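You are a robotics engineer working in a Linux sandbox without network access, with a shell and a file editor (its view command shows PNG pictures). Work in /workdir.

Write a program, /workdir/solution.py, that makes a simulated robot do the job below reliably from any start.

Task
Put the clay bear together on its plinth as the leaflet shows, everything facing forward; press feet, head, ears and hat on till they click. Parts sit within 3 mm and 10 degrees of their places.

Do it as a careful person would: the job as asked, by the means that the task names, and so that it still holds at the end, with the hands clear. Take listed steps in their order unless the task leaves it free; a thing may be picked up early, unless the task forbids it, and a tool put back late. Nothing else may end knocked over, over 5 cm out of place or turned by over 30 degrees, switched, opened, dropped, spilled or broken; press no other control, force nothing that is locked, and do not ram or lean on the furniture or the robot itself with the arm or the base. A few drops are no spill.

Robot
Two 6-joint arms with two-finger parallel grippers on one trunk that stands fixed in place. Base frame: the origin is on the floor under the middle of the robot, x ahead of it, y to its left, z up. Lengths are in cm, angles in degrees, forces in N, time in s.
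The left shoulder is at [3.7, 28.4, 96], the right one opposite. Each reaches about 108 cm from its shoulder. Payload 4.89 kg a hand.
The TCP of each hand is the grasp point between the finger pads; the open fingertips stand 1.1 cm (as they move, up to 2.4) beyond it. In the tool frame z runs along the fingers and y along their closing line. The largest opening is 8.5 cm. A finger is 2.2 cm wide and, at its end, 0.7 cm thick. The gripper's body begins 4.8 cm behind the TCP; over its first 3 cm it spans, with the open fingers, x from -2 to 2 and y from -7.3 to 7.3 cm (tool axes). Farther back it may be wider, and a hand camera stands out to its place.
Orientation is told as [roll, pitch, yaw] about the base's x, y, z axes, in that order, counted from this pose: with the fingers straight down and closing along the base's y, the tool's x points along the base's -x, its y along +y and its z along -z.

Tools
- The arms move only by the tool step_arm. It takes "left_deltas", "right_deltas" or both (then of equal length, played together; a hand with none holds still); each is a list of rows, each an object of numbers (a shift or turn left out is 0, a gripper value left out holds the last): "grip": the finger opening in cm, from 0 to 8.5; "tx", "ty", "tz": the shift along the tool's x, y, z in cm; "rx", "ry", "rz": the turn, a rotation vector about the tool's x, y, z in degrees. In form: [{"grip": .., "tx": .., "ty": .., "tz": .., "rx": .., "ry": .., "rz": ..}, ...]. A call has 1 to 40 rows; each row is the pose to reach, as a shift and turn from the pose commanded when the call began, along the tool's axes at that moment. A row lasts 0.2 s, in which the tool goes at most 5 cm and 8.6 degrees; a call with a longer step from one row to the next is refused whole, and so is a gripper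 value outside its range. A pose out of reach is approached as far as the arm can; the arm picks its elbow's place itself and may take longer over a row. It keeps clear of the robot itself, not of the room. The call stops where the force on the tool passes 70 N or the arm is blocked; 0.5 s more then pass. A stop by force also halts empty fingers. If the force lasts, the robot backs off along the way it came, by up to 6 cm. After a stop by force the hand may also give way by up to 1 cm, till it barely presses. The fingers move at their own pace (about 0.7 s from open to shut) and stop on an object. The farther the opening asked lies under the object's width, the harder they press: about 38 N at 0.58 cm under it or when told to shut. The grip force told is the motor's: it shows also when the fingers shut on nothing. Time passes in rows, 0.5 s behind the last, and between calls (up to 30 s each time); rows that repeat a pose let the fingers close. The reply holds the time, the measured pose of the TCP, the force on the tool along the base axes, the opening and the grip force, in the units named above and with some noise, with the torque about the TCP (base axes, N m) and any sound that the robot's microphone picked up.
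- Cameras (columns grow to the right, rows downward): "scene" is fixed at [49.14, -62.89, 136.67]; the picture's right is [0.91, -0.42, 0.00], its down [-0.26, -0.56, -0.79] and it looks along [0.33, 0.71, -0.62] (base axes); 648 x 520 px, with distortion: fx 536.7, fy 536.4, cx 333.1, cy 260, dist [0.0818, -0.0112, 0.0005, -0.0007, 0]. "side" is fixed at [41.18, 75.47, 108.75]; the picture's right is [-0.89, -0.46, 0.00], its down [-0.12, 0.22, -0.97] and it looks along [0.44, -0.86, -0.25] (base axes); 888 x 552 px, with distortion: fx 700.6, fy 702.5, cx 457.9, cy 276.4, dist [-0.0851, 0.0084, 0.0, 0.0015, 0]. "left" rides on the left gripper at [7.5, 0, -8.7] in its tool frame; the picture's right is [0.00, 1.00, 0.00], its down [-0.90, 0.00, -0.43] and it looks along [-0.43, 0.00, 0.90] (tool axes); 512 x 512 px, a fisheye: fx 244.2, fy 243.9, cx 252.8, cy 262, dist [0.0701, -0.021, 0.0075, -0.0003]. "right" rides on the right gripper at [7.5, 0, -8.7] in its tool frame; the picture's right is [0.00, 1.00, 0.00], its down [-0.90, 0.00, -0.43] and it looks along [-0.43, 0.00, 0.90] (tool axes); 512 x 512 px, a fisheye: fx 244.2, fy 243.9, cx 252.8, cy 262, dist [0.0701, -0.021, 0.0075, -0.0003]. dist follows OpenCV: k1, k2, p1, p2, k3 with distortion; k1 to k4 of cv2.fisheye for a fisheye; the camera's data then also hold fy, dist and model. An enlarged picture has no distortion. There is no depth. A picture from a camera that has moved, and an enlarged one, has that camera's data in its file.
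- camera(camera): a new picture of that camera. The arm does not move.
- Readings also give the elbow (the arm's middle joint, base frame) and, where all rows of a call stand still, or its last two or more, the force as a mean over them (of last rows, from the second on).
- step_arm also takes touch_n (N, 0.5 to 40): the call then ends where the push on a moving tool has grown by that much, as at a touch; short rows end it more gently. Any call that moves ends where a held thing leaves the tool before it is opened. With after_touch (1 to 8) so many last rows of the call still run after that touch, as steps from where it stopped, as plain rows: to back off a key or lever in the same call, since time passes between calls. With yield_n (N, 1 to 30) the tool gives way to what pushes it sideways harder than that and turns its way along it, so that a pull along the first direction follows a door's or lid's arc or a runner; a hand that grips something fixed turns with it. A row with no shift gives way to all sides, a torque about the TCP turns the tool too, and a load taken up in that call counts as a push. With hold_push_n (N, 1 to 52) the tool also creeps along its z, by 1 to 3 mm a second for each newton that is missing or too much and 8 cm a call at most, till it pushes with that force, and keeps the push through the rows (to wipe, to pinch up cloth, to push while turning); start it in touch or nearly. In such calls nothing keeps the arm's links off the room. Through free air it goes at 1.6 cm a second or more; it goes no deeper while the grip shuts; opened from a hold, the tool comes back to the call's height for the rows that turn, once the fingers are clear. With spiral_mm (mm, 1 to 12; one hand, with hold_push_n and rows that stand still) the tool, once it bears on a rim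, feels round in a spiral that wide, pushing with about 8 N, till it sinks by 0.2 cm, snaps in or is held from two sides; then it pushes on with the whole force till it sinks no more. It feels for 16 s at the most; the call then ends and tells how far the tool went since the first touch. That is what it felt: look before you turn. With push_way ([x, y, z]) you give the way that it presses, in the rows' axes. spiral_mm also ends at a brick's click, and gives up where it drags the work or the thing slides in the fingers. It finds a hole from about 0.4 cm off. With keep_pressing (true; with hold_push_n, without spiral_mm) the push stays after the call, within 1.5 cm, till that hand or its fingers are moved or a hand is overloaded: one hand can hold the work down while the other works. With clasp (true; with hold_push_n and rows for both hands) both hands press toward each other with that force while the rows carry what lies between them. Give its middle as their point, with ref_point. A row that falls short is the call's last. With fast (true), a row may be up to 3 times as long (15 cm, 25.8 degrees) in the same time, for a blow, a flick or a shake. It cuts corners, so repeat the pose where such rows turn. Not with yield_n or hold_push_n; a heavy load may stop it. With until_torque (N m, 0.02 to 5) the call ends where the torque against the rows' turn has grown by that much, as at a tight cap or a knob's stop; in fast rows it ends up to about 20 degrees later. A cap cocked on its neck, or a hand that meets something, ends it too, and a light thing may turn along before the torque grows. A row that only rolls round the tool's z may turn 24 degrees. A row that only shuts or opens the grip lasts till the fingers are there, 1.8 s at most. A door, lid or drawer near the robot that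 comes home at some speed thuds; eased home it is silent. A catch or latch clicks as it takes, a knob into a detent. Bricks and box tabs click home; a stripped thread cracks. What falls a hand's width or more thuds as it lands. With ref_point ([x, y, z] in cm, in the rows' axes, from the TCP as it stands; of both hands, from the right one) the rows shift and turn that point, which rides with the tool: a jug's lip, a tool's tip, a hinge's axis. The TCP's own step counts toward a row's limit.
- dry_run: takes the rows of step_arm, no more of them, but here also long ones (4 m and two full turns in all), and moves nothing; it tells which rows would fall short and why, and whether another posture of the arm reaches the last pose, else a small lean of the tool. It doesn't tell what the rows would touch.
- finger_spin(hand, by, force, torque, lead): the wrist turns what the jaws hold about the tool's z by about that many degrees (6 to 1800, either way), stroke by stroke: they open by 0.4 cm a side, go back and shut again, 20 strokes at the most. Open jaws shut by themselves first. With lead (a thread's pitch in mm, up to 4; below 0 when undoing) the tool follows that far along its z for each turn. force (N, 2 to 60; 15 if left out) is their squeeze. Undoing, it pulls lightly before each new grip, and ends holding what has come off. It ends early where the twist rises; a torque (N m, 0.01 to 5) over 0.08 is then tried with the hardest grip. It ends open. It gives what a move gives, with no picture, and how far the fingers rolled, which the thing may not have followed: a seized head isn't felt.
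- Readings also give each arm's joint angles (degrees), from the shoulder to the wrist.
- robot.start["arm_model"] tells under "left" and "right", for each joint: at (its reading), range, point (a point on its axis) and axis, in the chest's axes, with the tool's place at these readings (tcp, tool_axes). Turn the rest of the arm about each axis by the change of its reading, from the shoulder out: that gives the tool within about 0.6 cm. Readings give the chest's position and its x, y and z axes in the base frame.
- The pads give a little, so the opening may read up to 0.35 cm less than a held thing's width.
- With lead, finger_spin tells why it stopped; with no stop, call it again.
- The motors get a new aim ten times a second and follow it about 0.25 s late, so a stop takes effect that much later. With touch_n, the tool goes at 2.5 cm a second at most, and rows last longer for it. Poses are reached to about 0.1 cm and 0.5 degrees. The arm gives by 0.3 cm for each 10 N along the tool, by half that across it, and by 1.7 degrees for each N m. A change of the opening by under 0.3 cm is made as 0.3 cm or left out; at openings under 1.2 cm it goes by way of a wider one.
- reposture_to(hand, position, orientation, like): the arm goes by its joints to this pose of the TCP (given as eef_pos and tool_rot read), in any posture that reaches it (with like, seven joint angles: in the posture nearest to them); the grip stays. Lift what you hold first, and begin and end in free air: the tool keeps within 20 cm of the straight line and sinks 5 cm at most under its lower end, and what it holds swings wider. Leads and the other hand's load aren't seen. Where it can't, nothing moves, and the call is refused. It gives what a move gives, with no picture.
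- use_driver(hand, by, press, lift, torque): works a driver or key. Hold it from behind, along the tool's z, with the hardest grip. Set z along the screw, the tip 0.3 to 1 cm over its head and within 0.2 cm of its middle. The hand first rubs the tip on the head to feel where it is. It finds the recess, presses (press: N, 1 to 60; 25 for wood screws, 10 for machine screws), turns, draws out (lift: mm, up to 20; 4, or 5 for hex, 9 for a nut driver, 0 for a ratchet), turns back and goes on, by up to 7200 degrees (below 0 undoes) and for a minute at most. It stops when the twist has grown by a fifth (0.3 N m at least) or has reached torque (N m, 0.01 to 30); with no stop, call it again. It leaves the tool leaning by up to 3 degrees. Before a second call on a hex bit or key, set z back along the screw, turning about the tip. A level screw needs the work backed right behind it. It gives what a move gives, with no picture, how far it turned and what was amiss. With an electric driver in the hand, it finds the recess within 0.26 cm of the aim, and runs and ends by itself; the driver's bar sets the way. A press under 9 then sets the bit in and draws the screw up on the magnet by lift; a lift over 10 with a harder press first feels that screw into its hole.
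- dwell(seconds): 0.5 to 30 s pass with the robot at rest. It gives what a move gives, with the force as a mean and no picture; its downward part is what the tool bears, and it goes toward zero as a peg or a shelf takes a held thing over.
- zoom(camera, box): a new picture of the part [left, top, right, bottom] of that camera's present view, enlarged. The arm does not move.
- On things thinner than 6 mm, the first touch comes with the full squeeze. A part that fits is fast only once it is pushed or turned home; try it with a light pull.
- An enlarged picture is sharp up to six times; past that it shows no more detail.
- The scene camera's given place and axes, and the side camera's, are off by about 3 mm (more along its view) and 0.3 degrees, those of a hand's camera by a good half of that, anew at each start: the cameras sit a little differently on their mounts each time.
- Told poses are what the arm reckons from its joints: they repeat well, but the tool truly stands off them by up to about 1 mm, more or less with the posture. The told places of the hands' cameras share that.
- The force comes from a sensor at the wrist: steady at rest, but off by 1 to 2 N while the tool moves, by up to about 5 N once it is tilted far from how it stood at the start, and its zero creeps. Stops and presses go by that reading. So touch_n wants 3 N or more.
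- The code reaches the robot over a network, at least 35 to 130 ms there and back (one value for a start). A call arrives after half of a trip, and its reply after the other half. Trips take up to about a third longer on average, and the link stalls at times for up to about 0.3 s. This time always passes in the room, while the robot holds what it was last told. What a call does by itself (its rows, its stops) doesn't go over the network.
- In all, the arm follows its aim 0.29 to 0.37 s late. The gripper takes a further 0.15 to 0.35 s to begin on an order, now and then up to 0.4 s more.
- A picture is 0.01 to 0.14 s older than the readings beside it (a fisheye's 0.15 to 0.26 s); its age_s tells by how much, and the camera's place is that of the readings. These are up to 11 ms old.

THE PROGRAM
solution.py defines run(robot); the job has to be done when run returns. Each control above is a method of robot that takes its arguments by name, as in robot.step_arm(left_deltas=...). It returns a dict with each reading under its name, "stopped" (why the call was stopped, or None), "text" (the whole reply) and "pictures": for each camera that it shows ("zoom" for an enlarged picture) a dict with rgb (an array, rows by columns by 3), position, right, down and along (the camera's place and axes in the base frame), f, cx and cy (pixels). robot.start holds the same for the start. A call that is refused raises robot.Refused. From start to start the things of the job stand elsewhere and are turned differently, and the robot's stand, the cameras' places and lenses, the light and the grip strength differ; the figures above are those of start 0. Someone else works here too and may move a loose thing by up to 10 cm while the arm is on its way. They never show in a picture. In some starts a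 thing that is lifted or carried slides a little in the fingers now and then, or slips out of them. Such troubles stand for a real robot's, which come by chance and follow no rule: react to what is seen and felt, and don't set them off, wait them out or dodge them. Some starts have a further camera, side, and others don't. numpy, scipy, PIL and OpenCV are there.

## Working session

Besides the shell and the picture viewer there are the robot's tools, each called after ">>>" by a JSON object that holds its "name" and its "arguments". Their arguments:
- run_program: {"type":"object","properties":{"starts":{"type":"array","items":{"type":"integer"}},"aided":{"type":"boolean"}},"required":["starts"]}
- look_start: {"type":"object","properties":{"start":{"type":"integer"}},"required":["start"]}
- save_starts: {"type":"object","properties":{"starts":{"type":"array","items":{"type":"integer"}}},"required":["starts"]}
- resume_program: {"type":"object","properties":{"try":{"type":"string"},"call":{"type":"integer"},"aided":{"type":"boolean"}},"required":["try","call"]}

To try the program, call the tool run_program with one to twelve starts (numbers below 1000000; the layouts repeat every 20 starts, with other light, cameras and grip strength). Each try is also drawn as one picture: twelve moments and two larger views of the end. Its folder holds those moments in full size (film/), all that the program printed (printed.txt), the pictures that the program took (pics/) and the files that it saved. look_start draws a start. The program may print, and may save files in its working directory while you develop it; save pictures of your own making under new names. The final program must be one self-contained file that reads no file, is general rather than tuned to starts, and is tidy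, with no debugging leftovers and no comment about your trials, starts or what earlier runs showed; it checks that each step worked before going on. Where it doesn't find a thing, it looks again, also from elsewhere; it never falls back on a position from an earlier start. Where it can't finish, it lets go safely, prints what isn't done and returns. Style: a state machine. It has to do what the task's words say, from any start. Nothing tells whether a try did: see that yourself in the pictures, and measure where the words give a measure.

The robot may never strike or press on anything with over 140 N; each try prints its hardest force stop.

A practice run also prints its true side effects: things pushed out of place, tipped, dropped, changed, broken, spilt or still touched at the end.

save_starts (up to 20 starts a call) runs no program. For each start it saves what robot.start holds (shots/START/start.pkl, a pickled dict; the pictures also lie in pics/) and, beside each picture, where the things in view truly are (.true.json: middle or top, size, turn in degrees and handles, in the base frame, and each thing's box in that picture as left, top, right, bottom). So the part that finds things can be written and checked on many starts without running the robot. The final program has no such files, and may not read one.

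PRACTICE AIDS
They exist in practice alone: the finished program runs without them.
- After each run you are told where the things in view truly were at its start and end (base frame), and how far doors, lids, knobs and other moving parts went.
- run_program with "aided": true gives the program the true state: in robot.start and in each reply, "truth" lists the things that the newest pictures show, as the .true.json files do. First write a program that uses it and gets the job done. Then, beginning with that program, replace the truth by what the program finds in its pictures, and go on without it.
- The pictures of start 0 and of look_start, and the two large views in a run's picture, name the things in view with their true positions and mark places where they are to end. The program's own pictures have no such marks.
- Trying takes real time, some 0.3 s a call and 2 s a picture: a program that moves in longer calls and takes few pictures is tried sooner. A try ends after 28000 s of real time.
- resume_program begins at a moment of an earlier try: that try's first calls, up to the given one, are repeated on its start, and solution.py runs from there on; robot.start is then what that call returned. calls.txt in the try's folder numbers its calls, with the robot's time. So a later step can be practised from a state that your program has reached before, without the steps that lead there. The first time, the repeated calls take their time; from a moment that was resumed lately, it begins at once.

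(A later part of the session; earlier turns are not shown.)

```bash
cd /workdir; mkdir -p dev view; cat > dev/truth.py <<'E'
import json,glob
def truth(s):
    th={}
    for f in glob.glob(f'/workdir/shots/{s}/pics/*.true.json'):
        for t in json.load(open(f))['things']:
            th[(t['name'],tuple(t['centre']))]=t
    return [th[k] for k in sorted(th)]
if __name__=='__main__':
    import pickle
    for s in range(20):
        d=pickle.load(open(f'/workdir/shots/{s}/start.pkl','rb'))
        print('---',s,d['left_eef_pos'],d['left_tool_rot'],d['right_eef_pos'],d['right_tool_rot'],d['chest position'],list(d['pictures']), [tuple(p['rgb'].shape[:2]) for p in d['pictures'].values()])
        print('  '+'; '.join(f"{t['name'].split()[-1]} {t['centre'][0]},{t['centre'][1]} {t['yaw']:.0f}"+(f"/{t['tilt']}" if t['tilt'] else '') for t in truth(s) if t['name'].split()[-1] in('arm','body','ear','foot','head','collar','hat','plinth','leaflet')))
E
python3 dev/truth.py
```

```text
--- 0 [55.95, 19.92, 98.23] [0.0, 0.0, 0.1] [54.64, -26.91, 105.19] [-0.1, 0.0, -0.1] [-0.01, 0.0, 96.01] ['scene', 'right', 'left', 'side'] [(520, 648), (512, 512), (512, 512), (552, 888)]
  arm 72.7,25.0 -171; arm 91.6,31.2 45; body 80.3,14.4 -111; ear 66.5,-28.4 178/90; ear 70.9,-3.7 140/90; foot 87.6,9.9 87; foot 93.4,12.0 -166; head 75.5,-20.0 -110; collar 88.0,-15.6 78; hat 82.7,-25.0 -67/102; plinth 81.8,-4.0 -90
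--- 1 [62.23, 18.51, 108.1] [0.0, -0.1, 0.1] [60.16, -42.35, 107.58] [0.0, 0.0, 0.0] [-0.01, -0.0, 95.99] ['scene', 'right', 'left', 'side'] [(520, 648), (512, 512), (512, 512), (552, 888)]
  arm 66.5,25.9 -74; arm 79.3,4.1 -55; body 57.1,15.8 -59; ear 65.1,-20.1 52/90; ear 67.8,7.2 -69/90; foot 47.0,7.3 -110; foot 53.0,-18.7 -121; head 73.8,-29.0 -147; collar 49.2,-1.3 64; hat 51.4,-9.3 150/102; plinth 66.8,-4.0 -90
--- 2 [64.92, 40.48, 99.8] [0.0, 0.0, 0.0] [52.54, -19.57, 105.58] [0.0, 0.0, -0.1] [0.01, 0.0, 96.0] ['scene', 'right', 'left', 'side'] [(520, 648), (512, 512), (512, 512), (552, 888)]
  arm 65.9,-2.0 -17; arm 90.5,18.8 141; body 72.1,15.3 160; ear 63.8,11.1 -102/90; ear 70.1,-21.2 -176/90; foot 74.0,22.9 163; foot 92.7,23.7 76; head 66.6,-29.3 -101; collar 77.5,-17.8 143; hat 71.3,-9.1 12/102
--- 3 [67.88, 41.28, 102.63] [0.0, 0.0, 0.0] [54.93, -11.09, 105.5] [0.0, 0.0, 0.0] [-0.01, -0.0, 96.01] ['scene', 'right', 'left', 'side'] [(520, 648), (512, 512), (512, 512), (552, 888)]
  arm 55.0,28.4 172; arm 59.4,-9.4 -162; body 70.1,16.6 144; ear 67.9,-10.6 -107/90; ear 75.9,-12.2 -66/90; foot 55.7,18.8 -174; foot 72.4,35.6 -178; head 75.2,-19.9 -96; collar 54.6,-26.3 36; hat 62.4,-29.8 10/102; plinth 71.8,1.0 -90
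--- 4 [59.5, 37.43, 99.17] [0.0, 0.1, 0.0] [57.5, -22.92, 99.88] [0.0, 0.0, 0.0] [0.01, 0.01, 96.02] ['scene', 'right', 'left', 'side'] [(520, 648), (512, 512), (512, 512), (552, 888)]
  arm 54.3,0.2 -158; arm 59.1,10.7 45; body 78.7,18.5 -30; ear 55.0,-22.3 -169/90; ear 82.6,-17.5 62/90; foot 65.4,30.5 178; foot 69.0,16.4 -128; head 84.4,-0.6 -79; collar 68.9,-38.3 36; hat 60.8,-29.8 167/102; plinth 71.8,-4.0 -90
--- 5 [70.92, 30.76, 98.84] [0.0, 0.0, 0.0] [51.66, -21.74, 108.23] [0.0, 0.0, 0.0] [-0.0, 0.0, 95.98] ['scene', 'right', 'left', 'side'] [(520, 648), (512, 512), (512, 512), (552, 888)]
  arm 71.4,14.5 28; arm 82.6,32.0 74; body 66.6,-1.9 119; ear 68.0,-17.1 69/90; ear 93.2,-1.9 -78/90; foot 66.2,27.2 11; foot 77.8,20.3 31; head 82.3,-15.9 169; collar 93.5,15.8 8; hat 83.8,-6.1 -94/102; plinth 81.8,6.0 -90
--- 6 [58.69, 34.3, 108.21] [0.0, 0.0, 0.0] [58.06, -24.61, 105.09] [0.0, 0.0, 0.0] [-0.01, 0.01, 96.0] ['scene', 'right', 'left', 'side'] [(520, 648), (512, 512), (512, 512), (552, 888)]
  arm 63.3,13.6 -169; arm 83.9,22.3 1; body 72.5,13.9 12; ear 58.7,-7.7 93/90; ear 68.8,-22.0 -61/90; foot 59.2,-2.6 -44; foot 67.7,23.7 -150; head 82.7,9.8 72; collar 77.7,-17.0 -20; hat 80.1,-33.9 101/102; plinth 76.8,-4.0 -90
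--- 7 [66.08, 38.66, 106.96] [0.0, 0.0, 0.0] [52.05, -20.81, 102.93] [0.0, 0.0, -0.1] [0.01, -0.01, 96.0] ['scene', 'right', 'left', 'side'] [(520, 648), (512, 512), (512, 512), (552, 888)]
  arm 74.4,16.8 161; arm 93.5,6.6 179; body 69.1,0.5 81; ear 72.8,-27.3 -81/90; ear 85.4,-3.6 -22/90; foot 84.6,32.9 70; foot 85.5,18.8 117; head 70.2,-10.2 138; collar 74.3,29.7 -100; hat 91.7,-8.3 -136/102
--- 8 [63.57, 18.91, 100.31] [0.0, 0.0, 0.0] [52.04, -20.82, 108.02] [0.0, 0.0, 0.0] [0.0, -0.0, 96.01] ['scene', 'right', 'left', 'side'] [(520, 648), (512, 512), (512, 512), (552, 888)]
  arm 75.1,6.5 -14; arm 90.1,-0.1 -69; body 60.5,6.9 -96; ear 60.5,-13.2 -115/90; ear 84.0,-43.7 84/90; foot 82.2,9.2 11; foot 99.4,15.0 159; head 79.5,-29.0 124; collar 71.6,-42.8 18; hat 89.1,-7.3 -13/102; plinth 76.8,-9.0 -90
--- 9 [52.15, 20.65, 107.09] [0.0, -0.1, 0.0] [51.63, -21.72, 108.47] [0.0, 0.0, 0.0] [0.01, -0.0, 95.99] ['scene', 'right', 'left', 'side'] [(520, 648), (512, 512), (512, 512), (552, 888)]
  arm 59.8,33.0 -49; arm 69.9,23.1 143; body 55.1,21.4 -153; ear 54.1,-28.1 3/90; ear 55.1,-3.3 -36/90; foot 55.8,5.9 24; foot 79.4,17.8 75; head 61.5,-14.7 103; collar 50.4,-20.1 131; hat 63.5,-28.6 180/102; plinth 66.8,1.0 -90
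--- 10 [56.24, 33.45, 103.81] [0.0, 0.0, 0.0] [62.75, -22.7, 107.13] [0.0, 0.0, 0.0] [-0.0, -0.01, 96.0] ['scene', 'right', 'left', 'side'] [(520, 648), (512, 512), (512, 512), (552, 888)]
  arm 74.4,19.3 6; arm 90.1,18.6 40; body 63.6,10.3 -19; ear 58.6,0.6 157/90; ear 61.7,-24.9 145/90; foot 54.7,11.1 -49; foot 72.3,8.2 17; head 65.6,-16.5 -111; collar 69.0,-29.1 144; leaflet 91.7,-12.2 -84; hat 78.8,-43.9 134/102; plinth 71.8,-4.0 -90
--- 11 [64.18, 43.14, 97.66] [0.0, 0.0, 0.0] [69.61, -18.89, 99.57] [0.1, 0.0, 0.0] [0.01, 0.01, 95.99] ['scene', 'right', 'left', 'side'] [(520, 648), (512, 512), (512, 512), (552, 888)]
  arm 55.9,16.2 98; arm 71.8,33.7 -90; body 72.5,24.7 111; ear 63.0,19.1 -174/90; ear 80.9,-5.7 174/90; foot 76.7,-5.5 0; foot 83.4,36.0 -149; head 60.6,-16.8 -178; collar 69.3,-11.9 -105; hat 57.0,9.0 -124/102; plinth 71.8,11.0 -90
--- 12 [54.62, 12.7, 98.32] [0.0, 0.0, 0.0] [67.23, -42.39, 101.7] [0.0, 0.0, 0.0] [0.0, 0.02, 95.99] ['scene', 'right', 'left', 'side'] [(520, 648), (512, 512), (512, 512), (552, 888)]
  arm 56.4,0.6 128; arm 72.1,4.0 -160; body 74.0,13.4 -46; ear 54.3,-13.7 -143/90; ear 66.6,-43.5 -117/90; foot 59.5,-10.4 -19; foot 61.2,1.6 -93; head 55.2,-26.0 -160; collar 72.6,-26.0 -136; leaflet 93.8,-19.3 -85; hat 63.8,-19.4 148/102; plinth 71.8,-9.0 -90
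--- 13 [63.46, 32.47, 103.31] [0.0, 0.0, 0.0] [57.77, -15.23, 106.23] [0.0, 0.1, 0.0] [-0.02, 0.0, 96.0] ['scene', 'right', 'left', 'side'] [(520, 648), (512, 512), (512, 512), (552, 888)]
  arm 64.8,31.7 29; arm 89.7,29.4 23; body 78.1,22.0 58; ear 66.8,-16.5 -22/90; ear 83.3,3.5 155/90; foot 56.8,10.8 94; foot 75.0,38.2 146; head 59.9,-0.6 179; collar 61.1,-24.2 154; hat 80.4,-6.6 101/102; plinth 71.8,6.0 -90
--- 14 [52.67, 19.17, 104.48] [0.0, 0.0, 0.0] [60.94, -26.39, 106.59] [0.0, 0.1, -0.1] [0.01, -0.0, 96.01] ['scene', 'right', 'left', 'side'] [(520, 648), (512, 512), (512, 512), (552, 888)]
  arm 70.2,6.2 -8; arm 77.9,23.8 -57; body 80.7,14.8 101; ear 74.3,6.2 -4/90; ear 93.7,-26.4 14/90; foot 65.8,27.9 82; foot 84.8,23.1 102; head 67.2,-31.8 36; collar 70.4,-7.8 59; hat 68.0,-17.7 143/102; plinth 81.8,-4.0 -90
--- 15 [64.45, 26.42, 98.13] [0.0, 0.0, 0.0] [63.88, -20.71, 105.72] [0.0, 0.0, -0.1] [0.01, -0.03, 95.99] ['scene', 'right', 'left', 'side'] [(520, 648), (512, 512), (512, 512), (552, 888)]
  arm 65.7,8.8 -131; arm 85.7,-4.3 -136; body 84.9,28.1 67; ear 60.2,-16.9 -75/90; ear 69.8,-30.4 142/90; foot 60.2,7.9 56; foot 72.0,19.5 109; head 57.7,-7.5 132; collar 77.9,-19.0 48; hat 66.2,-21.4 104/102; plinth 71.8,-4.0 -90
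--- 16 [51.99, 21.09, 105.39] [0.0, -0.1, 0.0] [67.65, -25.05, 104.28] [0.0, 0.0, 0.0] [0.0, -0.01, 95.99] ['scene', 'right', 'left', 'side'] [(520, 648), (512, 512), (512, 512), (552, 888)]
  arm 56.3,5.0 0; arm 70.4,40.0 -73; body 63.7,17.7 -174; ear 60.6,-18.6 69/90; ear 80.1,-3.0 110/90; foot 62.6,25.5 -61; foot 66.3,-8.4 -48; head 67.7,-18.7 46; collar 50.1,4.8 174; hat 75.1,-6.3 18/102; plinth 66.8,6.0 -90
--- 17 [64.83, 44.26, 108.32] [0.0, 0.0, 0.0] [53.99, -15.27, 105.14] [0.0, -0.1, -0.1] [-0.01, -0.01, 95.98] ['scene', 'right', 'left', 'side'] [(520, 648), (512, 512), (512, 512), (552, 888)]
  arm 75.6,19.3 -113; arm 81.8,10.8 -137; body 84.9,30.9 77; ear 60.5,-4.2 76/90; ear 76.0,13.8 -39/90; foot 63.7,16.4 -62; foot 87.4,0.9 -145; head 83.1,19.1 155; collar 88.8,-19.1 -53; hat 80.2,-11.6 -148/102; plinth 76.8,1.0 -90
--- 18 [53.13, 17.93, 104.9] [0.0, 0.0, 0.0] [54.7, -29.41, 107.99] [0.0, 0.0, 0.0] [-0.0, -0.0, 96.0] ['scene', 'right', 'left', 'side'] [(520, 648), (512, 512), (512, 512), (552, 888)]
  arm 83.4,5.3 -134; arm 92.7,3.7 -112; body 66.8,2.7 -23; ear 81.6,-30.5 -69/90; ear 84.0,-36.3 -126/90; foot 71.7,22.7 157; foot 74.3,15.5 -142; head 87.7,13.1 145; collar 82.8,-24.0 125; hat 74.6,-19.2 110/102
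--- 19 [54.92, 11.23, 98.4] [-0.1, -0.1, -0.2] [63.54, -34.43, 98.82] [0.0, 0.0, 0.0] [-0.01, -0.01, 96.01] ['scene', 'right', 'left', 'side'] [(520, 648), (512, 512), (512, 512), (552, 888)]
  arm 59.8,-3.9 129; arm 69.0,15.3 6; body 82.2,10.1 95; ear 58.1,3.7 -25/90; ear 85.4,-36.1 98/90; foot 75.9,-15.1 -59; foot 77.6,21.7 -51; head 60.8,-33.8 97; collar 65.0,-15.8 23; hat 80.4,-30.9 90/102; plinth 76.8,-4.0 -90
```

```bash
cd /workdir; python3 -c "
import pickle,cv2,numpy as np
for name in ['scene']:
  for k in range(2):
    ims=[]
    for s in range(k*10,k*10+10):
        d=pickle.load(open(f'shots/{s}/start.pkl','rb'))
        p=d['pictures'][name]; print(s,p['position'],p['along'],p['f'],p['rgb'].shape, d['pictures']['left']['f'], d['pictures']['left']['rgb'].shape,d['pictures']['left']['model'],d['pictures']['right']['f'], d['pictures']['side']['position'] if 'side' in d['pictures'] else None)
        im=cv2.resize(p['rgb'][:,:,::-1],(500,400),interpolation=cv2.INTER_AREA); cv2.putText(im,str(s),(5,25),0,1,(0,255,0),2); ims.append(im)
    ims+= [ims[0]*0]*2
    cv2.imwrite(f'view/{name}{k}.png',np.vstack([np.hstack(ims[i*4:i*4+4]) for i in range(3)]))
"
```

```text
0 [ 49.14 -62.89 136.67] [ 0.3333  0.7108 -0.6193] 536.7 (520, 648, 3) 244.2 (512, 512, 3) fisheye 244.2 [ 41.18  75.47 108.75]
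1 [ 98.35  45.73 146.28] [-0.4541 -0.5379 -0.7102] 480.4 (520, 648, 3) 244.2 (512, 512, 3) fisheye 244.2 [ 17.47  65.86 114.01]
2 [ 63.57 -57.23 162.81] [ 0.084   0.573  -0.8152] 579.2 (520, 648, 3) 244.2 (512, 512, 3) fisheye 244.2 [ 32.74  85.98 111.02]
3 [ 22.57 -89.15 158.86] [ 0.3289  0.7122 -0.6202] 694.3 (520, 648, 3) 244.2 (512, 512, 3) fisheye 244.2 [  9.82  70.79 118.1 ]
4 [103.77  26.99 164.8 ] [-0.4451 -0.2351 -0.8641] 577.6 (520, 648, 3) 244.2 (512, 512, 3) fisheye 244.2 [ 24.21 -80.24 116.13]
5 [ 62.63 -56.03 149.06] [ 0.2096  0.6648 -0.7171] 650.2 (520, 648, 3) 244.2 (512, 512, 3) fisheye 244.2 [ 21.96  73.67 103.54]
6 [100.38  53.97 151.49] [-0.3777 -0.5808 -0.7212] 600.2 (520, 648, 3) 244.2 (512, 512, 3) fisheye 244.2 [ 29.11  72.38 108.51]
7 [ 48.79 -43.74 157.06] [ 0.2414  0.5334 -0.8107] 565.9 (520, 648, 3) 244.2 (512, 512, 3) fisheye 244.2 [ 35.94  73.69 126.12]
8 [ -7.08 -93.68 151.5 ] [ 0.5723  0.6451 -0.5063] 694.3 (520, 648, 3) 244.2 (512, 512, 3) fisheye 244.2 [ 30.41  63.53 119.49]
9 [ 75.31  60.55 146.3 ] [-0.2657 -0.6554 -0.7071] 520.6 (520, 648, 3) 244.2 (512, 512, 3) fisheye 244.2 [ 18.33 -70.57 104.8 ]
10 [ 22.71 -74.26 140.38] [ 0.4202  0.7051 -0.5712] 581.5 (520, 648, 3) 244.2 (512, 512, 3) fisheye 244.2 [ -1.22  53.59 125.26]
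11 [103.33 -54.44 144.63] [-0.4673  0.5781 -0.6689] 600.0 (520, 648, 3) 244.2 (512, 512, 3) fisheye 244.2 [  1.08  68.44 112.59]
12 [ 19.14 -75.08 130.88] [ 0.4845  0.7075 -0.5145] 671.1 (520, 648, 3) 244.2 (512, 512, 3) fisheye 244.2 [ 89.8  -83.25 121.96]
13 [ 26.05 -53.51 137.28] [ 0.4106  0.6706 -0.6178] 583.1 (520, 648, 3) 244.2 (512, 512, 3) fisheye 244.2 [ 21.81  72.1  123.46]
14 [ 48.83  45.43 164.36] [ 0.2284 -0.4898 -0.8414] 567.1 (520, 648, 3) 244.2 (512, 512, 3) fisheye 244.2 [ 25.42  72.14 111.19]
15 [ 99.21 -41.56 154.98] [-0.297   0.485  -0.8225] 575.7 (520, 648, 3) 244.2 (512, 512, 3) fisheye 244.2 [ 21.47 -70.43 112.67]
16 [ 71.82  71.05 145.87] [-0.1198 -0.6875 -0.7163] 533.5 (520, 648, 3) 244.2 (512, 512, 3) fisheye 244.2 [ 12.59 -97.21 121.97]
17 [ 48.85 -52.53 145.68] [ 0.3996  0.6416 -0.6547] 694.3 (520, 648, 3) 244.2 (512, 512, 3) fisheye 244.2 [ 17.21  75.79 105.05]
18 [ 54.33 -55.04 157.33] [ 0.3315  0.5101 -0.7937] 652.6 (520, 648, 3) 244.2 (512, 512, 3) fisheye 244.2 [ 20.59  99.18 108.65]
19 [ 64.67 -87.35 134.14] [ 0.0105  0.8386 -0.5447] 511.2 (520, 648, 3) 244.2 (512, 512, 3) fisheye 244.2 [  7.84  57.85 106.15]
```

View /workdir/view/scene0.png

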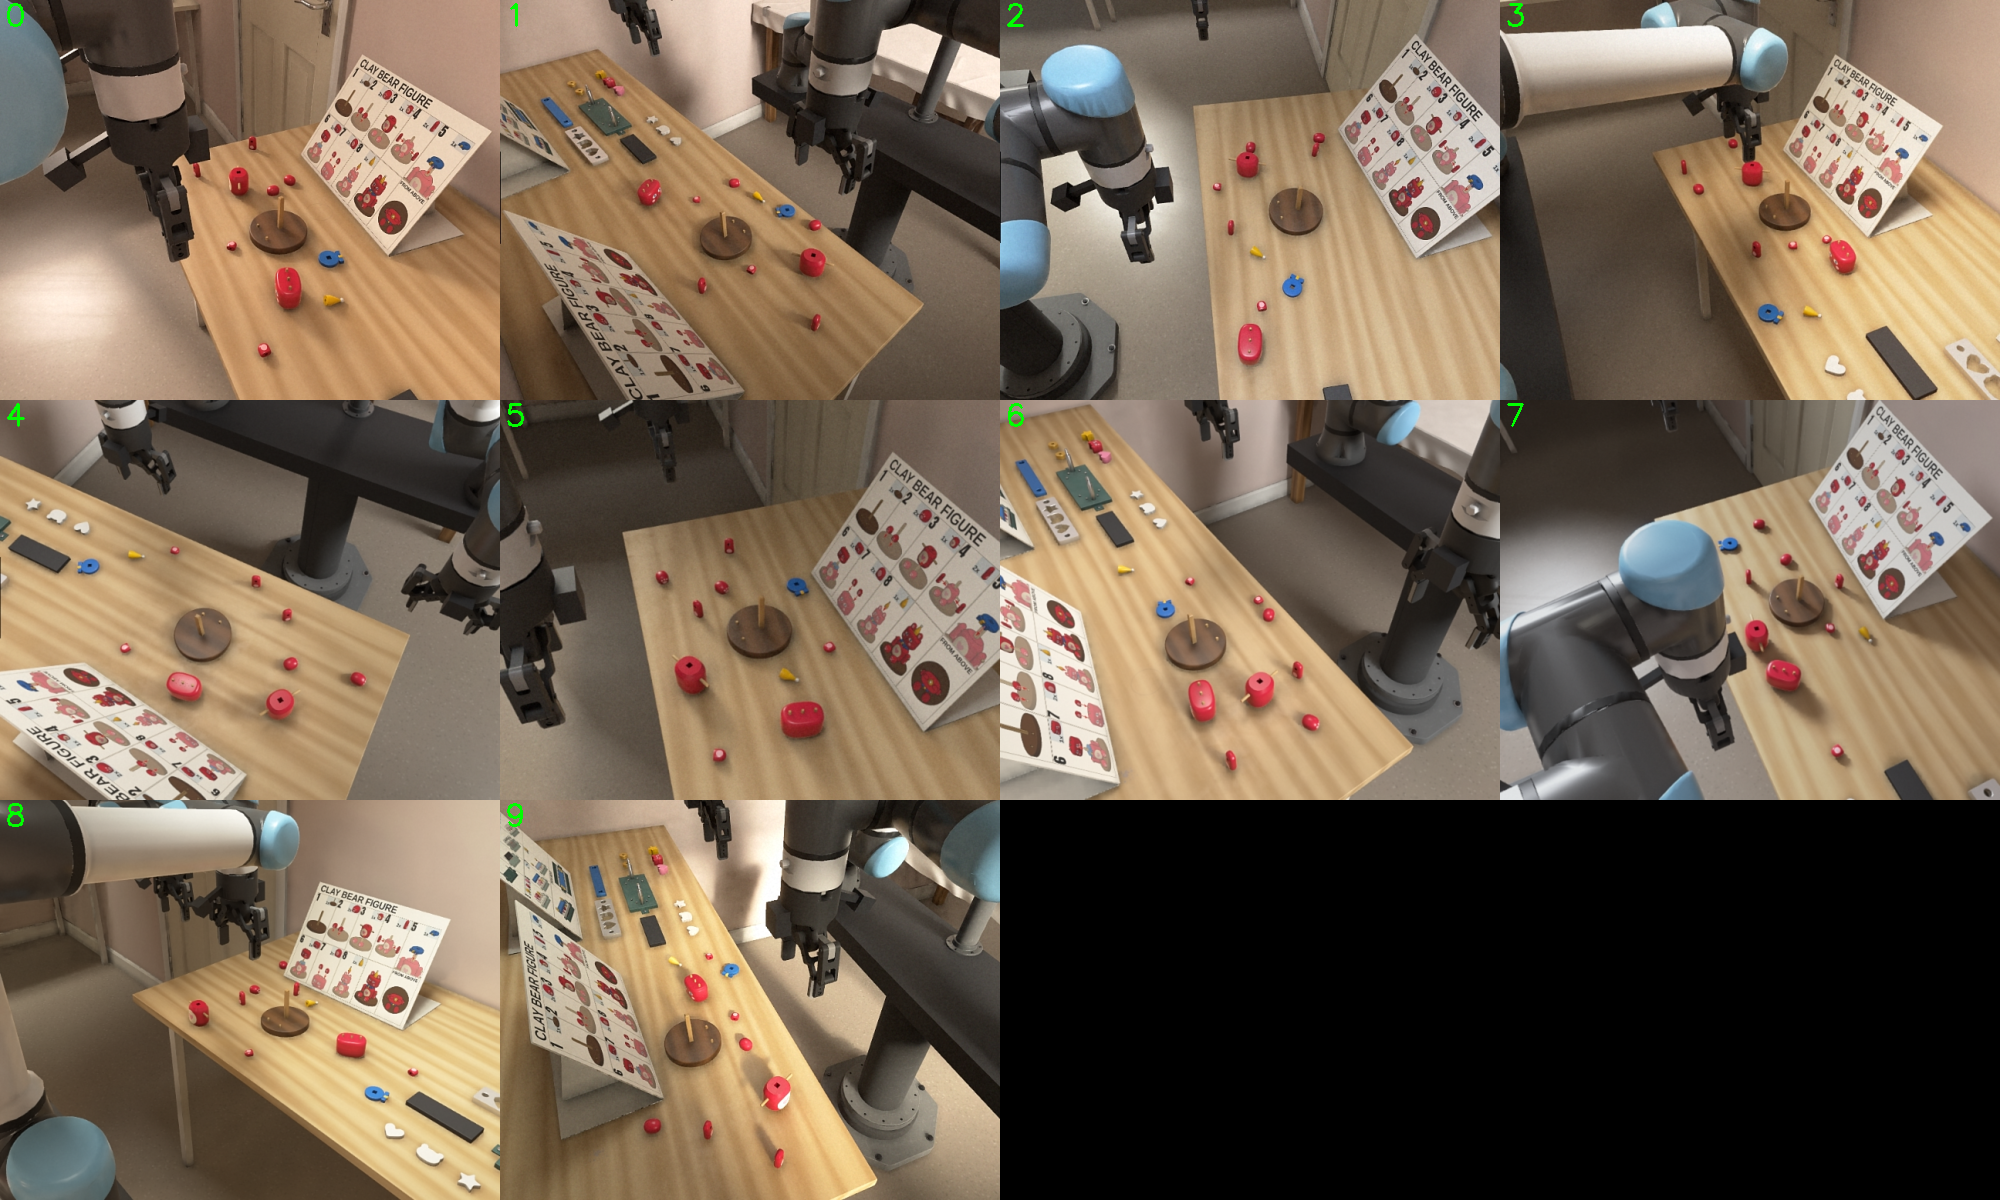

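View /workdir/view/scene1.png

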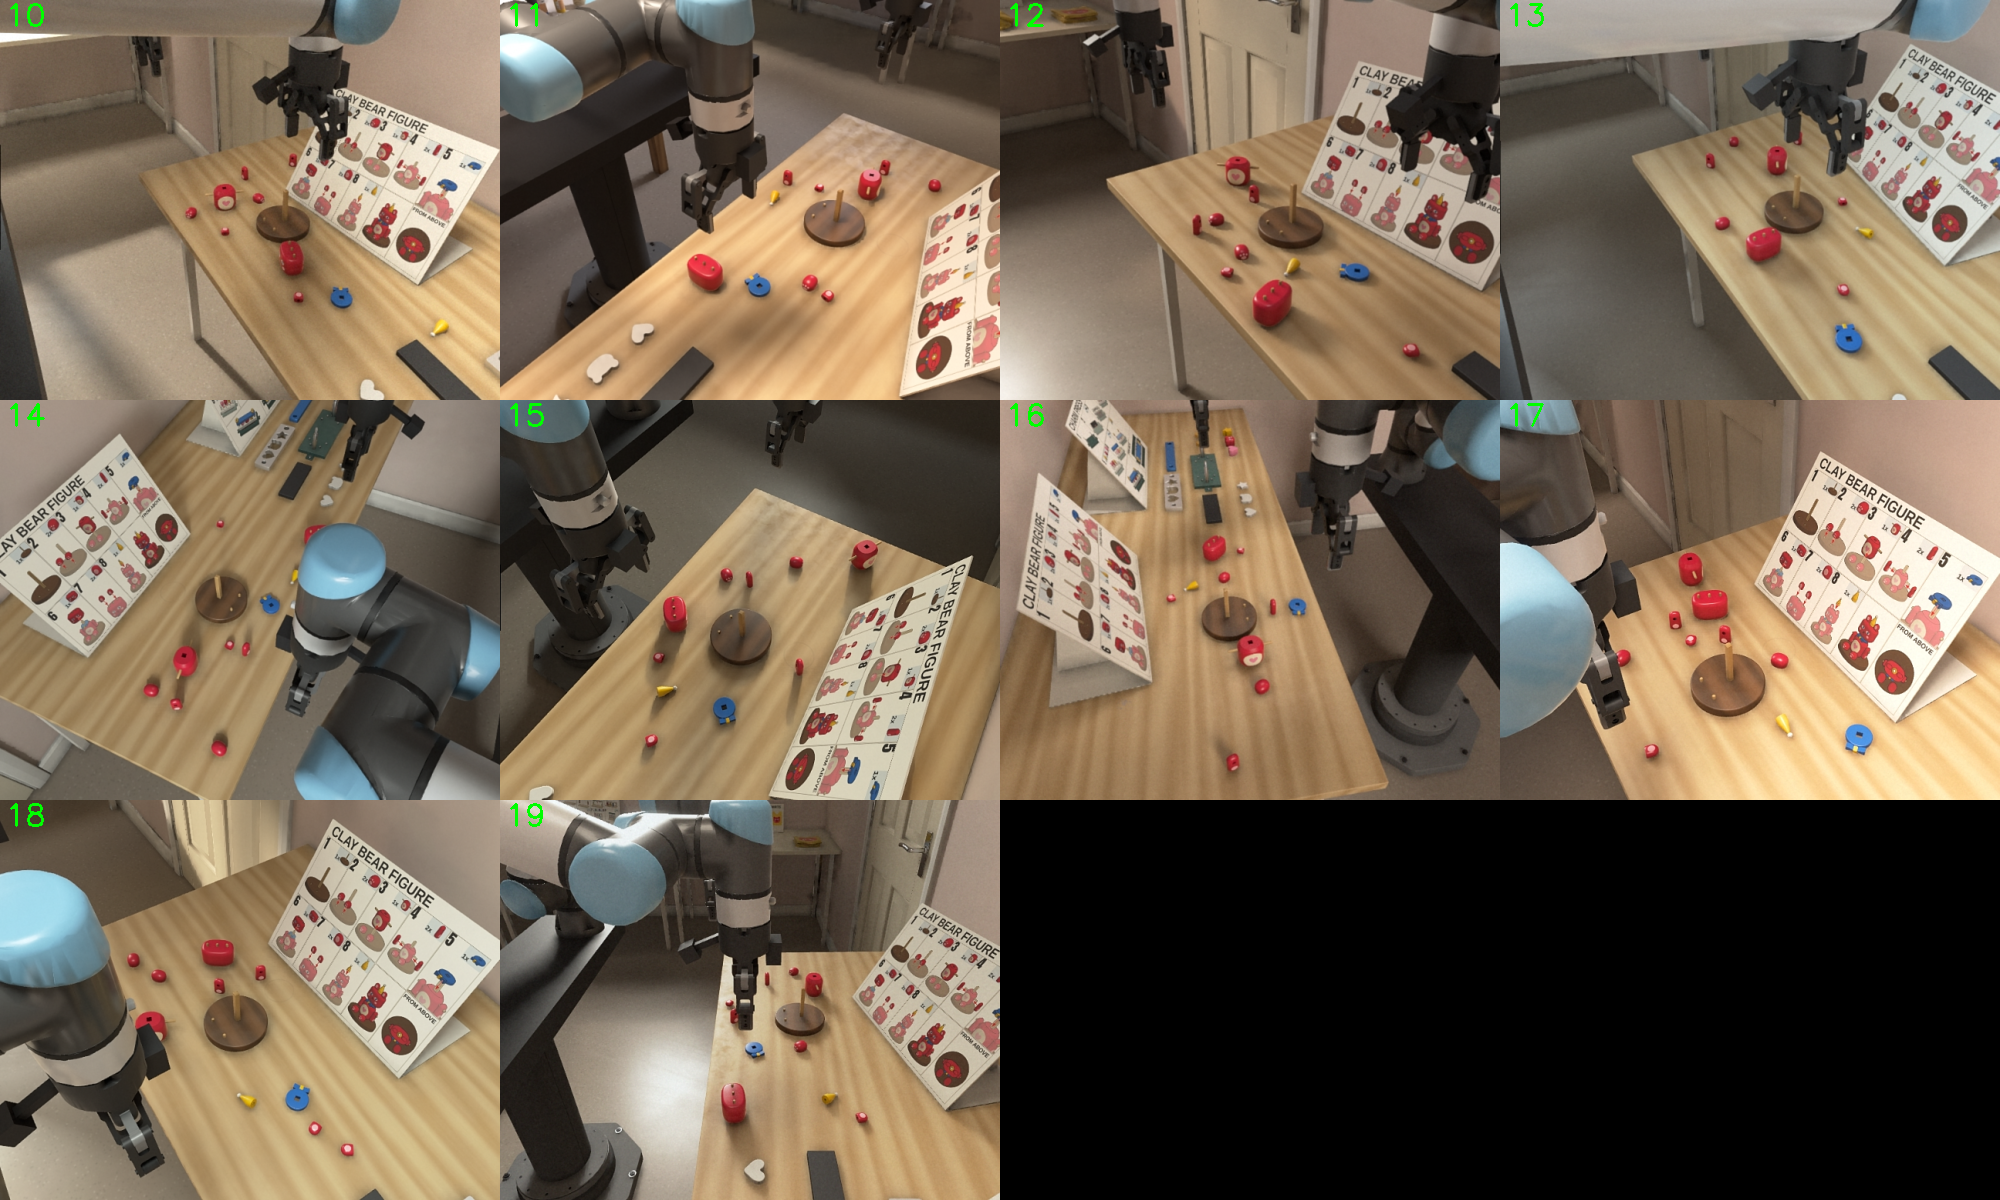

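```bash
cd /workdir; cat > solution.py <<'E'
import numpy as np, cv2
def run(robot):
    def z(cam, box, name):
        r = robot.zoom(camera=cam, box=box)
        p = r['pictures']['zoom']
        print(name, {k:(v.shape if k=='rgb' else v) for k,v in p.items()}, r['t'])
        cv2.imwrite(name+'.png', p['rgb'][:,:,::-1])
        return r
    r=z('side',[105,150,265,290],'l1')
    print(r['text']); print(list(r.keys()))
    z('side',[225,150,385,290],'l2')
    z('side',[160,260,320,400],'l3')
    z('side',[270,240,420,370],'l4')
    z('side',[295,350,443,442],'p1')
    z('side',[410,285,578,390],'p2')
    z('side',[330,420,478,512],'p3')
    z('side',[150,410,298,502],'p4')
    z('scene',[340,320,460,416],'p5')
    z('scene',[290,210,410,330],'p6')
    z('scene',[470,200,590,320],'l5')
    z('right',[230,250,330,350],'r1')
E
```

```text
(no output)
```

>>> {"name": "run_program", "arguments": {"starts": [0], "aided": true}}

```text
start 0: the program crashed; ended at 0 s after 1 calls; force stops 0; side effects: none; picture: runs/002_start0/film.png
truly, at the start (base frame, cm): bear body middle [80.3, 14.4, 76.3], turned -111.0 degrees; bear arm middle [72.7, 25.0, 75.5], turned -171.0 degrees; bear arm middle [91.6, 31.2, 75.5], turned 45.0 degrees; bow collar middle [88.0, -15.6, 74.0], turned 78.0 degrees; bear foot middle [87.6, 9.9, 74.5], turned 87.0 degrees; bear foot middle [93.4, 12.0, 74.5], turned -166.0 degrees; bear head middle [75.5, -20.0, 76.1], turned -110.0 degrees; bear ear middle [70.9, -3.7, 74.2], turned 140.0 degrees; bear ear middle [66.5, -28.4, 74.2], turned 178.0 degrees; party hat middle [82.7, -25.0, 74.2], turned -67.0 degrees; heart blank middle [69.7, -47.0, 73.9], turned -90.0 degrees; round plinth middle [81.8, -4.0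, 78.7], turned -90.0 degrees; bear blank middle [69.9, -55.0, 73.9], turned -90.0 degrees
truly, at the end (base frame, cm): bear body middle [80.3, 14.4, 76.3], turned -111.0 degrees; bear arm middle [72.7, 25.0, 75.5], turned -171.0 degrees; bear arm middle [91.6, 31.2, 75.5], turned 45.0 degrees; bow collar middle [88.0, -15.6, 74.0], turned 78.0 degrees; bear foot middle [87.6, 9.9, 74.5], turned 87.0 degrees; bear foot middle [93.4, 12.0, 74.5], turned -166.0 degrees; bear head middle [75.5, -20.0, 76.1], turned -110.0 degrees; bear ear middle [70.9, -3.7, 74.2], turned 140.0 degrees; bear ear middle [66.5, -28.4, 74.2], turned 178.0 degrees; party hat middle [82.7, -25.0, 74.2], turned -67.0 degrees; heart blank middle [69.7, -47.0, 73.9], turned -90.0 degrees; round plinth middle [81.8, -4.0, 78.7], turned -90.0 degrees; bear blank middle [69.9, -55.0, 73.9], turned -90.0 degrees
Traceback (most recent call last):
  File "solution.py", line 9, in run
    r=z('side',[105,150,265,290],'l1')
  File "solution.py", line 6, in z
    print(name, {k:(v.shape if k=='rgb' else v) for k,v in p.items()}, r['t'])
                                                                       ~^^^^^
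KeyError: 't'
```

```bash
cd /workdir; sed -i "s/, r\['t'\])/)/" solution.py; ls -R runs | head -30
```

```text
runs:
002_start0

runs/002_start0:
calls.txt
film
film.png
pics
printed.txt
solution.py

runs/002_start0/film:
00_0s.png
01_0s.png
02_0s.png
03_0s.png
04_0s.png
05_0s.png
06_0s.png
07_0s.png
08_0s.png
09_0s.png
10_0s.png
11_0s.png

runs/002_start0/pics:
000_left.json
000_left.png
000_right.json
000_right.png
```

>>> {"name": "run_program", "arguments": {"starts": [0], "aided": true}}

```text
start 0: the program ran to its end; ended at 2 s after 12 calls; force stops 0; side effects: none; picture: runs/003_start0/film.png
truly, at the start (base frame, cm): bear body middle [80.3, 14.4, 76.3], turned -111.0 degrees; bear arm middle [72.7, 25.0, 75.5], turned -171.0 degrees; bear arm middle [91.6, 31.2, 75.5], turned 45.0 degrees; bow collar middle [88.0, -15.6, 74.0], turned 78.0 degrees; bear foot middle [87.6, 9.9, 74.5], turned 87.0 degrees; bear foot middle [93.4, 12.0, 74.5], turned -166.0 degrees; bear head middle [75.5, -20.0, 76.1], turned -110.0 degrees; bear ear middle [70.9, -3.7, 74.2], turned 140.0 degrees; bear ear middle [66.5, -28.4, 74.2], turned 178.0 degrees; party hat middle [82.7, -25.0, 74.2], turned -67.0 degrees; heart blank middle [69.7, -47.0, 73.9], turned -90.0 degrees; round plinth middle [81.8, -4.0, 78.7], turned -90.0 degrees; bear blank middle [69.9, -55.0, 73.9], turned -90.0 degrees
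truly, at the end (base frame, cm): bear body middle [80.3, 14.4, 76.3], turned -111.0 degrees; bear arm middle [72.7, 25.0, 75.5], turned -171.0 degrees; bear arm middle [91.6, 31.2, 75.5], turned 45.0 degrees; bow collar middle [88.0, -15.6, 74.0], turned 78.0 degrees; bear foot middle [87.6, 9.9, 74.5], turned 87.0 degrees; bear foot middle [93.4, 12.0, 74.5], turned -166.0 degrees; bear head middle [75.5, -20.0, 76.1], turned -110.0 degrees; bear ear middle [70.9, -3.7, 74.2], turned 140.0 degrees; bear ear middle [66.5, -28.4, 74.2], turned 178.0 degrees; party hat middle [82.7, -25.0, 74.2], turned -67.0 degrees; heart blank middle [69.7, -47.0, 73.9], turned -90.0 degrees; round plinth middle [81.8, -4.0, 78.7], turned -90.0 degrees; bear blank middle [69.9, -55.0, 73.9], turned -90.0 degrees
  0.2233, -0.9679]), 'along': array([ 0.4443, -0.8599, -0.2513]), 'f': 2703.0, 'cx': 1297.7, 'cy': 64.0, 'age_s': 0.097, 'rgb': (549, 888, 3)}
l4 {'position': array([ 41.18,  75.47, 108.75]), 'right': array([-0.8884, -0.459 ,  0.    ]), 'down': array([-0.1154,  0.2233, -0.9679]), 'along': array([ 0.4443, -0.8599, -0.2513]), 'f': 2945.5, 'cx': 922.3, 'cy': 153.6, 'age_s': 0.104, 'rgb': (549, 888, 3)}
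p1 {'position': array([ 41.18,  75.47, 108.75]), 'right': array([-0.8884, -0.459 ,  0.    ]), 'down': array([-0.1154,  0.2233, -0.9679]), 'along': array([ 0.4443, -0.8599, -0.2513]), 'f': 4120.3, 'cx': 972.2, 'cy': -432.2, 'age_s': 0.073, 'rgb': (549, 888, 3)}
p2 {'position': array([ 41.18,  75.47, 108.75]), 'right': array([-0.8884, -0.459 ,  0.    ]), 'down': array([-0.1154,  0.2233, -0.9679]), 'along': array([ 0.4443, -0.8599, -0.2513]), 'f': 3658.0, 'cx': 254.8, 'cy': -44.8, 'age_s': 0.08, 'rgb': (549, 888, 3)}
p3 {'position': array([ 41.18,  75.47, 108.75]), 'right': array([-0.8884, -0.459 ,  0.    ]), 'down': array([-0.1154,  0.2233, -0.9679]), 'along': array([ 0.4443, -0.8599, -0.2513]), 'f': 4078.3, 'cx': 762.9, 'cy': -836.7, 'age_s': 0.096, 'rgb': (549, 888, 3)}
p4 {'position': array([ 41.18,  75.47, 108.75]), 'right': array([-0.8884, -0.459 ,  0.    ]), 'down': array([-0.1154,  0.2233, -0.9679]), 'along': array([ 0.4443, -0.8599, -0.2513]), 'f': 3971.6, 'cx': 1799.3, 'cy': -761.8, 'age_s': 0.103, 'rgb': (549, 888, 3)}
p5 {'position': array([ 49.14, -62.89, 136.67]), 'right': array([ 0.9054, -0.4246,  0.    ]), 'down': array([-0.2629, -0.5608, -0.7851]), 'along': array([ 0.3333,  0.7108, -0.6193]), 'f': 2913.7, 'cx': -37.6, 'cy': -322.8, 'age_s': 0.1, 'rgb': (520, 648, 3)}
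p6 {'position': array([ 49.14, -62.89, 136.67]), 'right': array([ 0.9054, -0.4246,  0.    ]), 'down': array([-0.2629, -0.5608, -0.7851]), 'along': array([ 0.3333,  0.7108, -0.6193]), 'f': 2325.7, 'cx': 250.8, 'cy': 216.4, 'age_s': 0.106, 'rgb': (520, 648, 3)}
l5 {'position': array([ 49.14, -62.89, 136.67]), 'right': array([ 0.9054, -0.4246,  0.    ]), 'down': array([-0.2629, -0.5608, -0.7851]), 'along': array([ 0.3333,  0.7108, -0.6193]), 'f': 2336.6, 'cx': -522.6, 'cy': 259.7, 'age_s': 0.102, 'rgb': (520, 648, 3)}
r1 {'position': array([ 47.06, -26.92, 113.94]), 'right': array([4.e-04, 1.e+00, 0.e+00]), 'down': array([ 9.026e-01, -4.000e-04,  4.304e-01]), 'along': array([ 4.304e-01, -1.000e-04, -9.026e-01]), 'f': 1177.1, 'cx': 114.7, 'cy': 59.3, 'age_s': 0.231, 'rgb': (512, 512, 3)}
```

```bash
cd /workdir/runs/003_start0; ls . pics; cat calls.txt; head -c 2500 printed.txt; python3 -c "
import cv2,numpy as np
r=lambda n:cv2.imread(n+'.png')
cv2.imwrite('/workdir/view/a.png',np.vstack([np.hstack([r('l1'),r('l2')]),np.hstack([r('l3'),r('l4')])]))
cv2.imwrite('/workdir/view/b.png',np.vstack([np.hstack([r('p1'),r('p2')]),np.hstack([r('p3'),r('p4')])]))
cv2.imwrite('/workdir/view/c.png',np.vstack([np.hstack([r('p5'),r('p6')]),np.hstack([r('l5'),cv2.resize(r('r1'),(648,520))])]))
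"
```

```text
.:
calls.txt
film
film.png
l1.png
l2.png
l3.png
l4.png
l5.png
p1.png
p2.png
p3.png
p4.png
p5.png
p6.png
pics
printed.txt
r1.png
solution.py

pics:
000_left.json
000_left.png
000_right.json
000_right.png
000_scene.json
000_scene.png
000_side.json
000_side.png
001_zoom.json
001_zoom.png
002_zoom.json
002_zoom.png
003_zoom.json
003_zoom.png
004_zoom.json
004_zoom.png
005_zoom.json
005_zoom.png
006_zoom.json
006_zoom.png
007_zoom.json
007_zoom.png
008_zoom.json
008_zoom.png
009_zoom.json
009_zoom.png
010_zoom.json
010_zoom.png
011_zoom.json
011_zoom.png
012_zoom.json
012_zoom.png
1 0.1 s zoom
2 0.2 s zoom
3 0.4 s zoom
4 0.5 s zoom
5 0.7 s zoom
6 0.8 s zoom
7 1.0 s zoom
8 1.1 s zoom
9 1.3 s zoom
10 1.4 s zoom
11 1.5 s zoom
12 1.7 s zoom
l1 {'position': array([ 41.18,  75.47, 108.75]), 'right': array([-0.8884, -0.459 ,  0.    ]), 'down': array([-0.1154,  0.2233, -0.9679]), 'along': array([ 0.4443, -0.8599, -0.2513]), 'f': 2684.9, 'cx': 1511.7, 'cy': 496.0, 'age_s': 0.075, 'rgb': (549, 888, 3)}
3.83 times; it has an f, cx and cy of its own
['stopped', 'text', '3.83 times; it has an f, cx and cy of its own', 'truth', 'pictures']
l2 {'position': array([ 41.18,  75.47, 108.75]), 'right': array([-0.8884, -0.459 ,  0.    ]), 'down': array([-0.1154,  0.2233, -0.9679]), 'along': array([ 0.4443, -0.8599, -0.2513]), 'f': 2719.7, 'cx': 1044.3, 'cy': 496.0, 'age_s': 0.091, 'rgb': (549, 888, 3)}
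l3 {'position': array([ 41.18,  75.47, 108.75]), 'right': array([-0.8884, -0.459 ,  0.    ]), 'down': array([-0.1154,  0.2233, -0.9679]), 'along': array([ 0.4443, -0.8599, -0.2513]), 'f': 2703.0, 'cx': 1297.7, 'cy': 64.0, 'age_s': 0.097, 'rgb': (549, 888, 3)}
l4 {'position': array([ 41.18,  75.47, 108.75]), 'right': array([-0.8884, -0.459 ,  0.    ]), 'down': array([-0.1154,  0.2233, -0.9679]), 'along': array([ 0.4443, -0.8599, -0.2513]), 'f': 2945.5, 'cx': 922.3, 'cy': 153.6, 'age_s': 0.104, 'rgb': (549, 888, 3)}
p1 {'position': array([ 41.18,  75.47, 108.75]), 'right': array([-0.8884, -0.459 ,  0.    ]), 'down': array([-0.1154,  0.2233, -0.9679]), 'along': array([ 0.4443, -0.8599, -0.2513]), 'f': 4120.3, 'cx': 972.2, 'cy': -432.2, 'age_s': 0.073, 'rgb': (549, 888, 3)}
p2 {'position': array([ 41.18,  75.47, 108.75]), 'right': array([-0.8884, -0.459 ,  0.    ]), 'down': array([-0.1154,  0.2233, -0.9679]), 'along': array([ 0.4443, -0.8599, -0.2513]), 'f': 3658.0, 'cx': 254.8, 'cy': -44.8, 'age_s': 0.08, 'rgb': (549, 888, 3)}
p3 {'position': array([ 41.18,  75.47, 108.75]), 'right': array([-0.8884, -0.459 ,  0.    ]), 'down': array([-0.1154,  0.2233, -0.9679]), 'along': array([ 0.4443, -0.8599, -0.2513]), 'f': 4078.3, 'cx': 762.9, 'cy': -836.7, 'age_s': 0.096, 'rgb': (549, 888, 3)}
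p4 {'position': array([ 41.18,  75.47, 108.75]), 'right': array([-0.8884, -0.459 ,  0.    ]), 'down': array([-0.1154,  0.2233, -0.9679]), 'along': array([ 0.4443, -0.8599, -0.2513]), 'f': 3971.6, 'cx': 1799.3, 'cy': -761.8, 'age_s': 0.103, 'rgb': (549, 888, 3)}
p5 {'position': array([ 49.14, -62.89, 136.67]), 'right': array([ 0.9054, -0.4246,  0.    ]), 'down': array([-0.2629, -0.5608, -0.7851]), 'along': array([ 0.3333,  0.7108, -0.6193]), 'f': 2913.7, 'cx': -37.6, 'cy': -322.8, 'age_s': 0.1, 'rgb': (520, 648, 3)}
p6 {'position': arra
```

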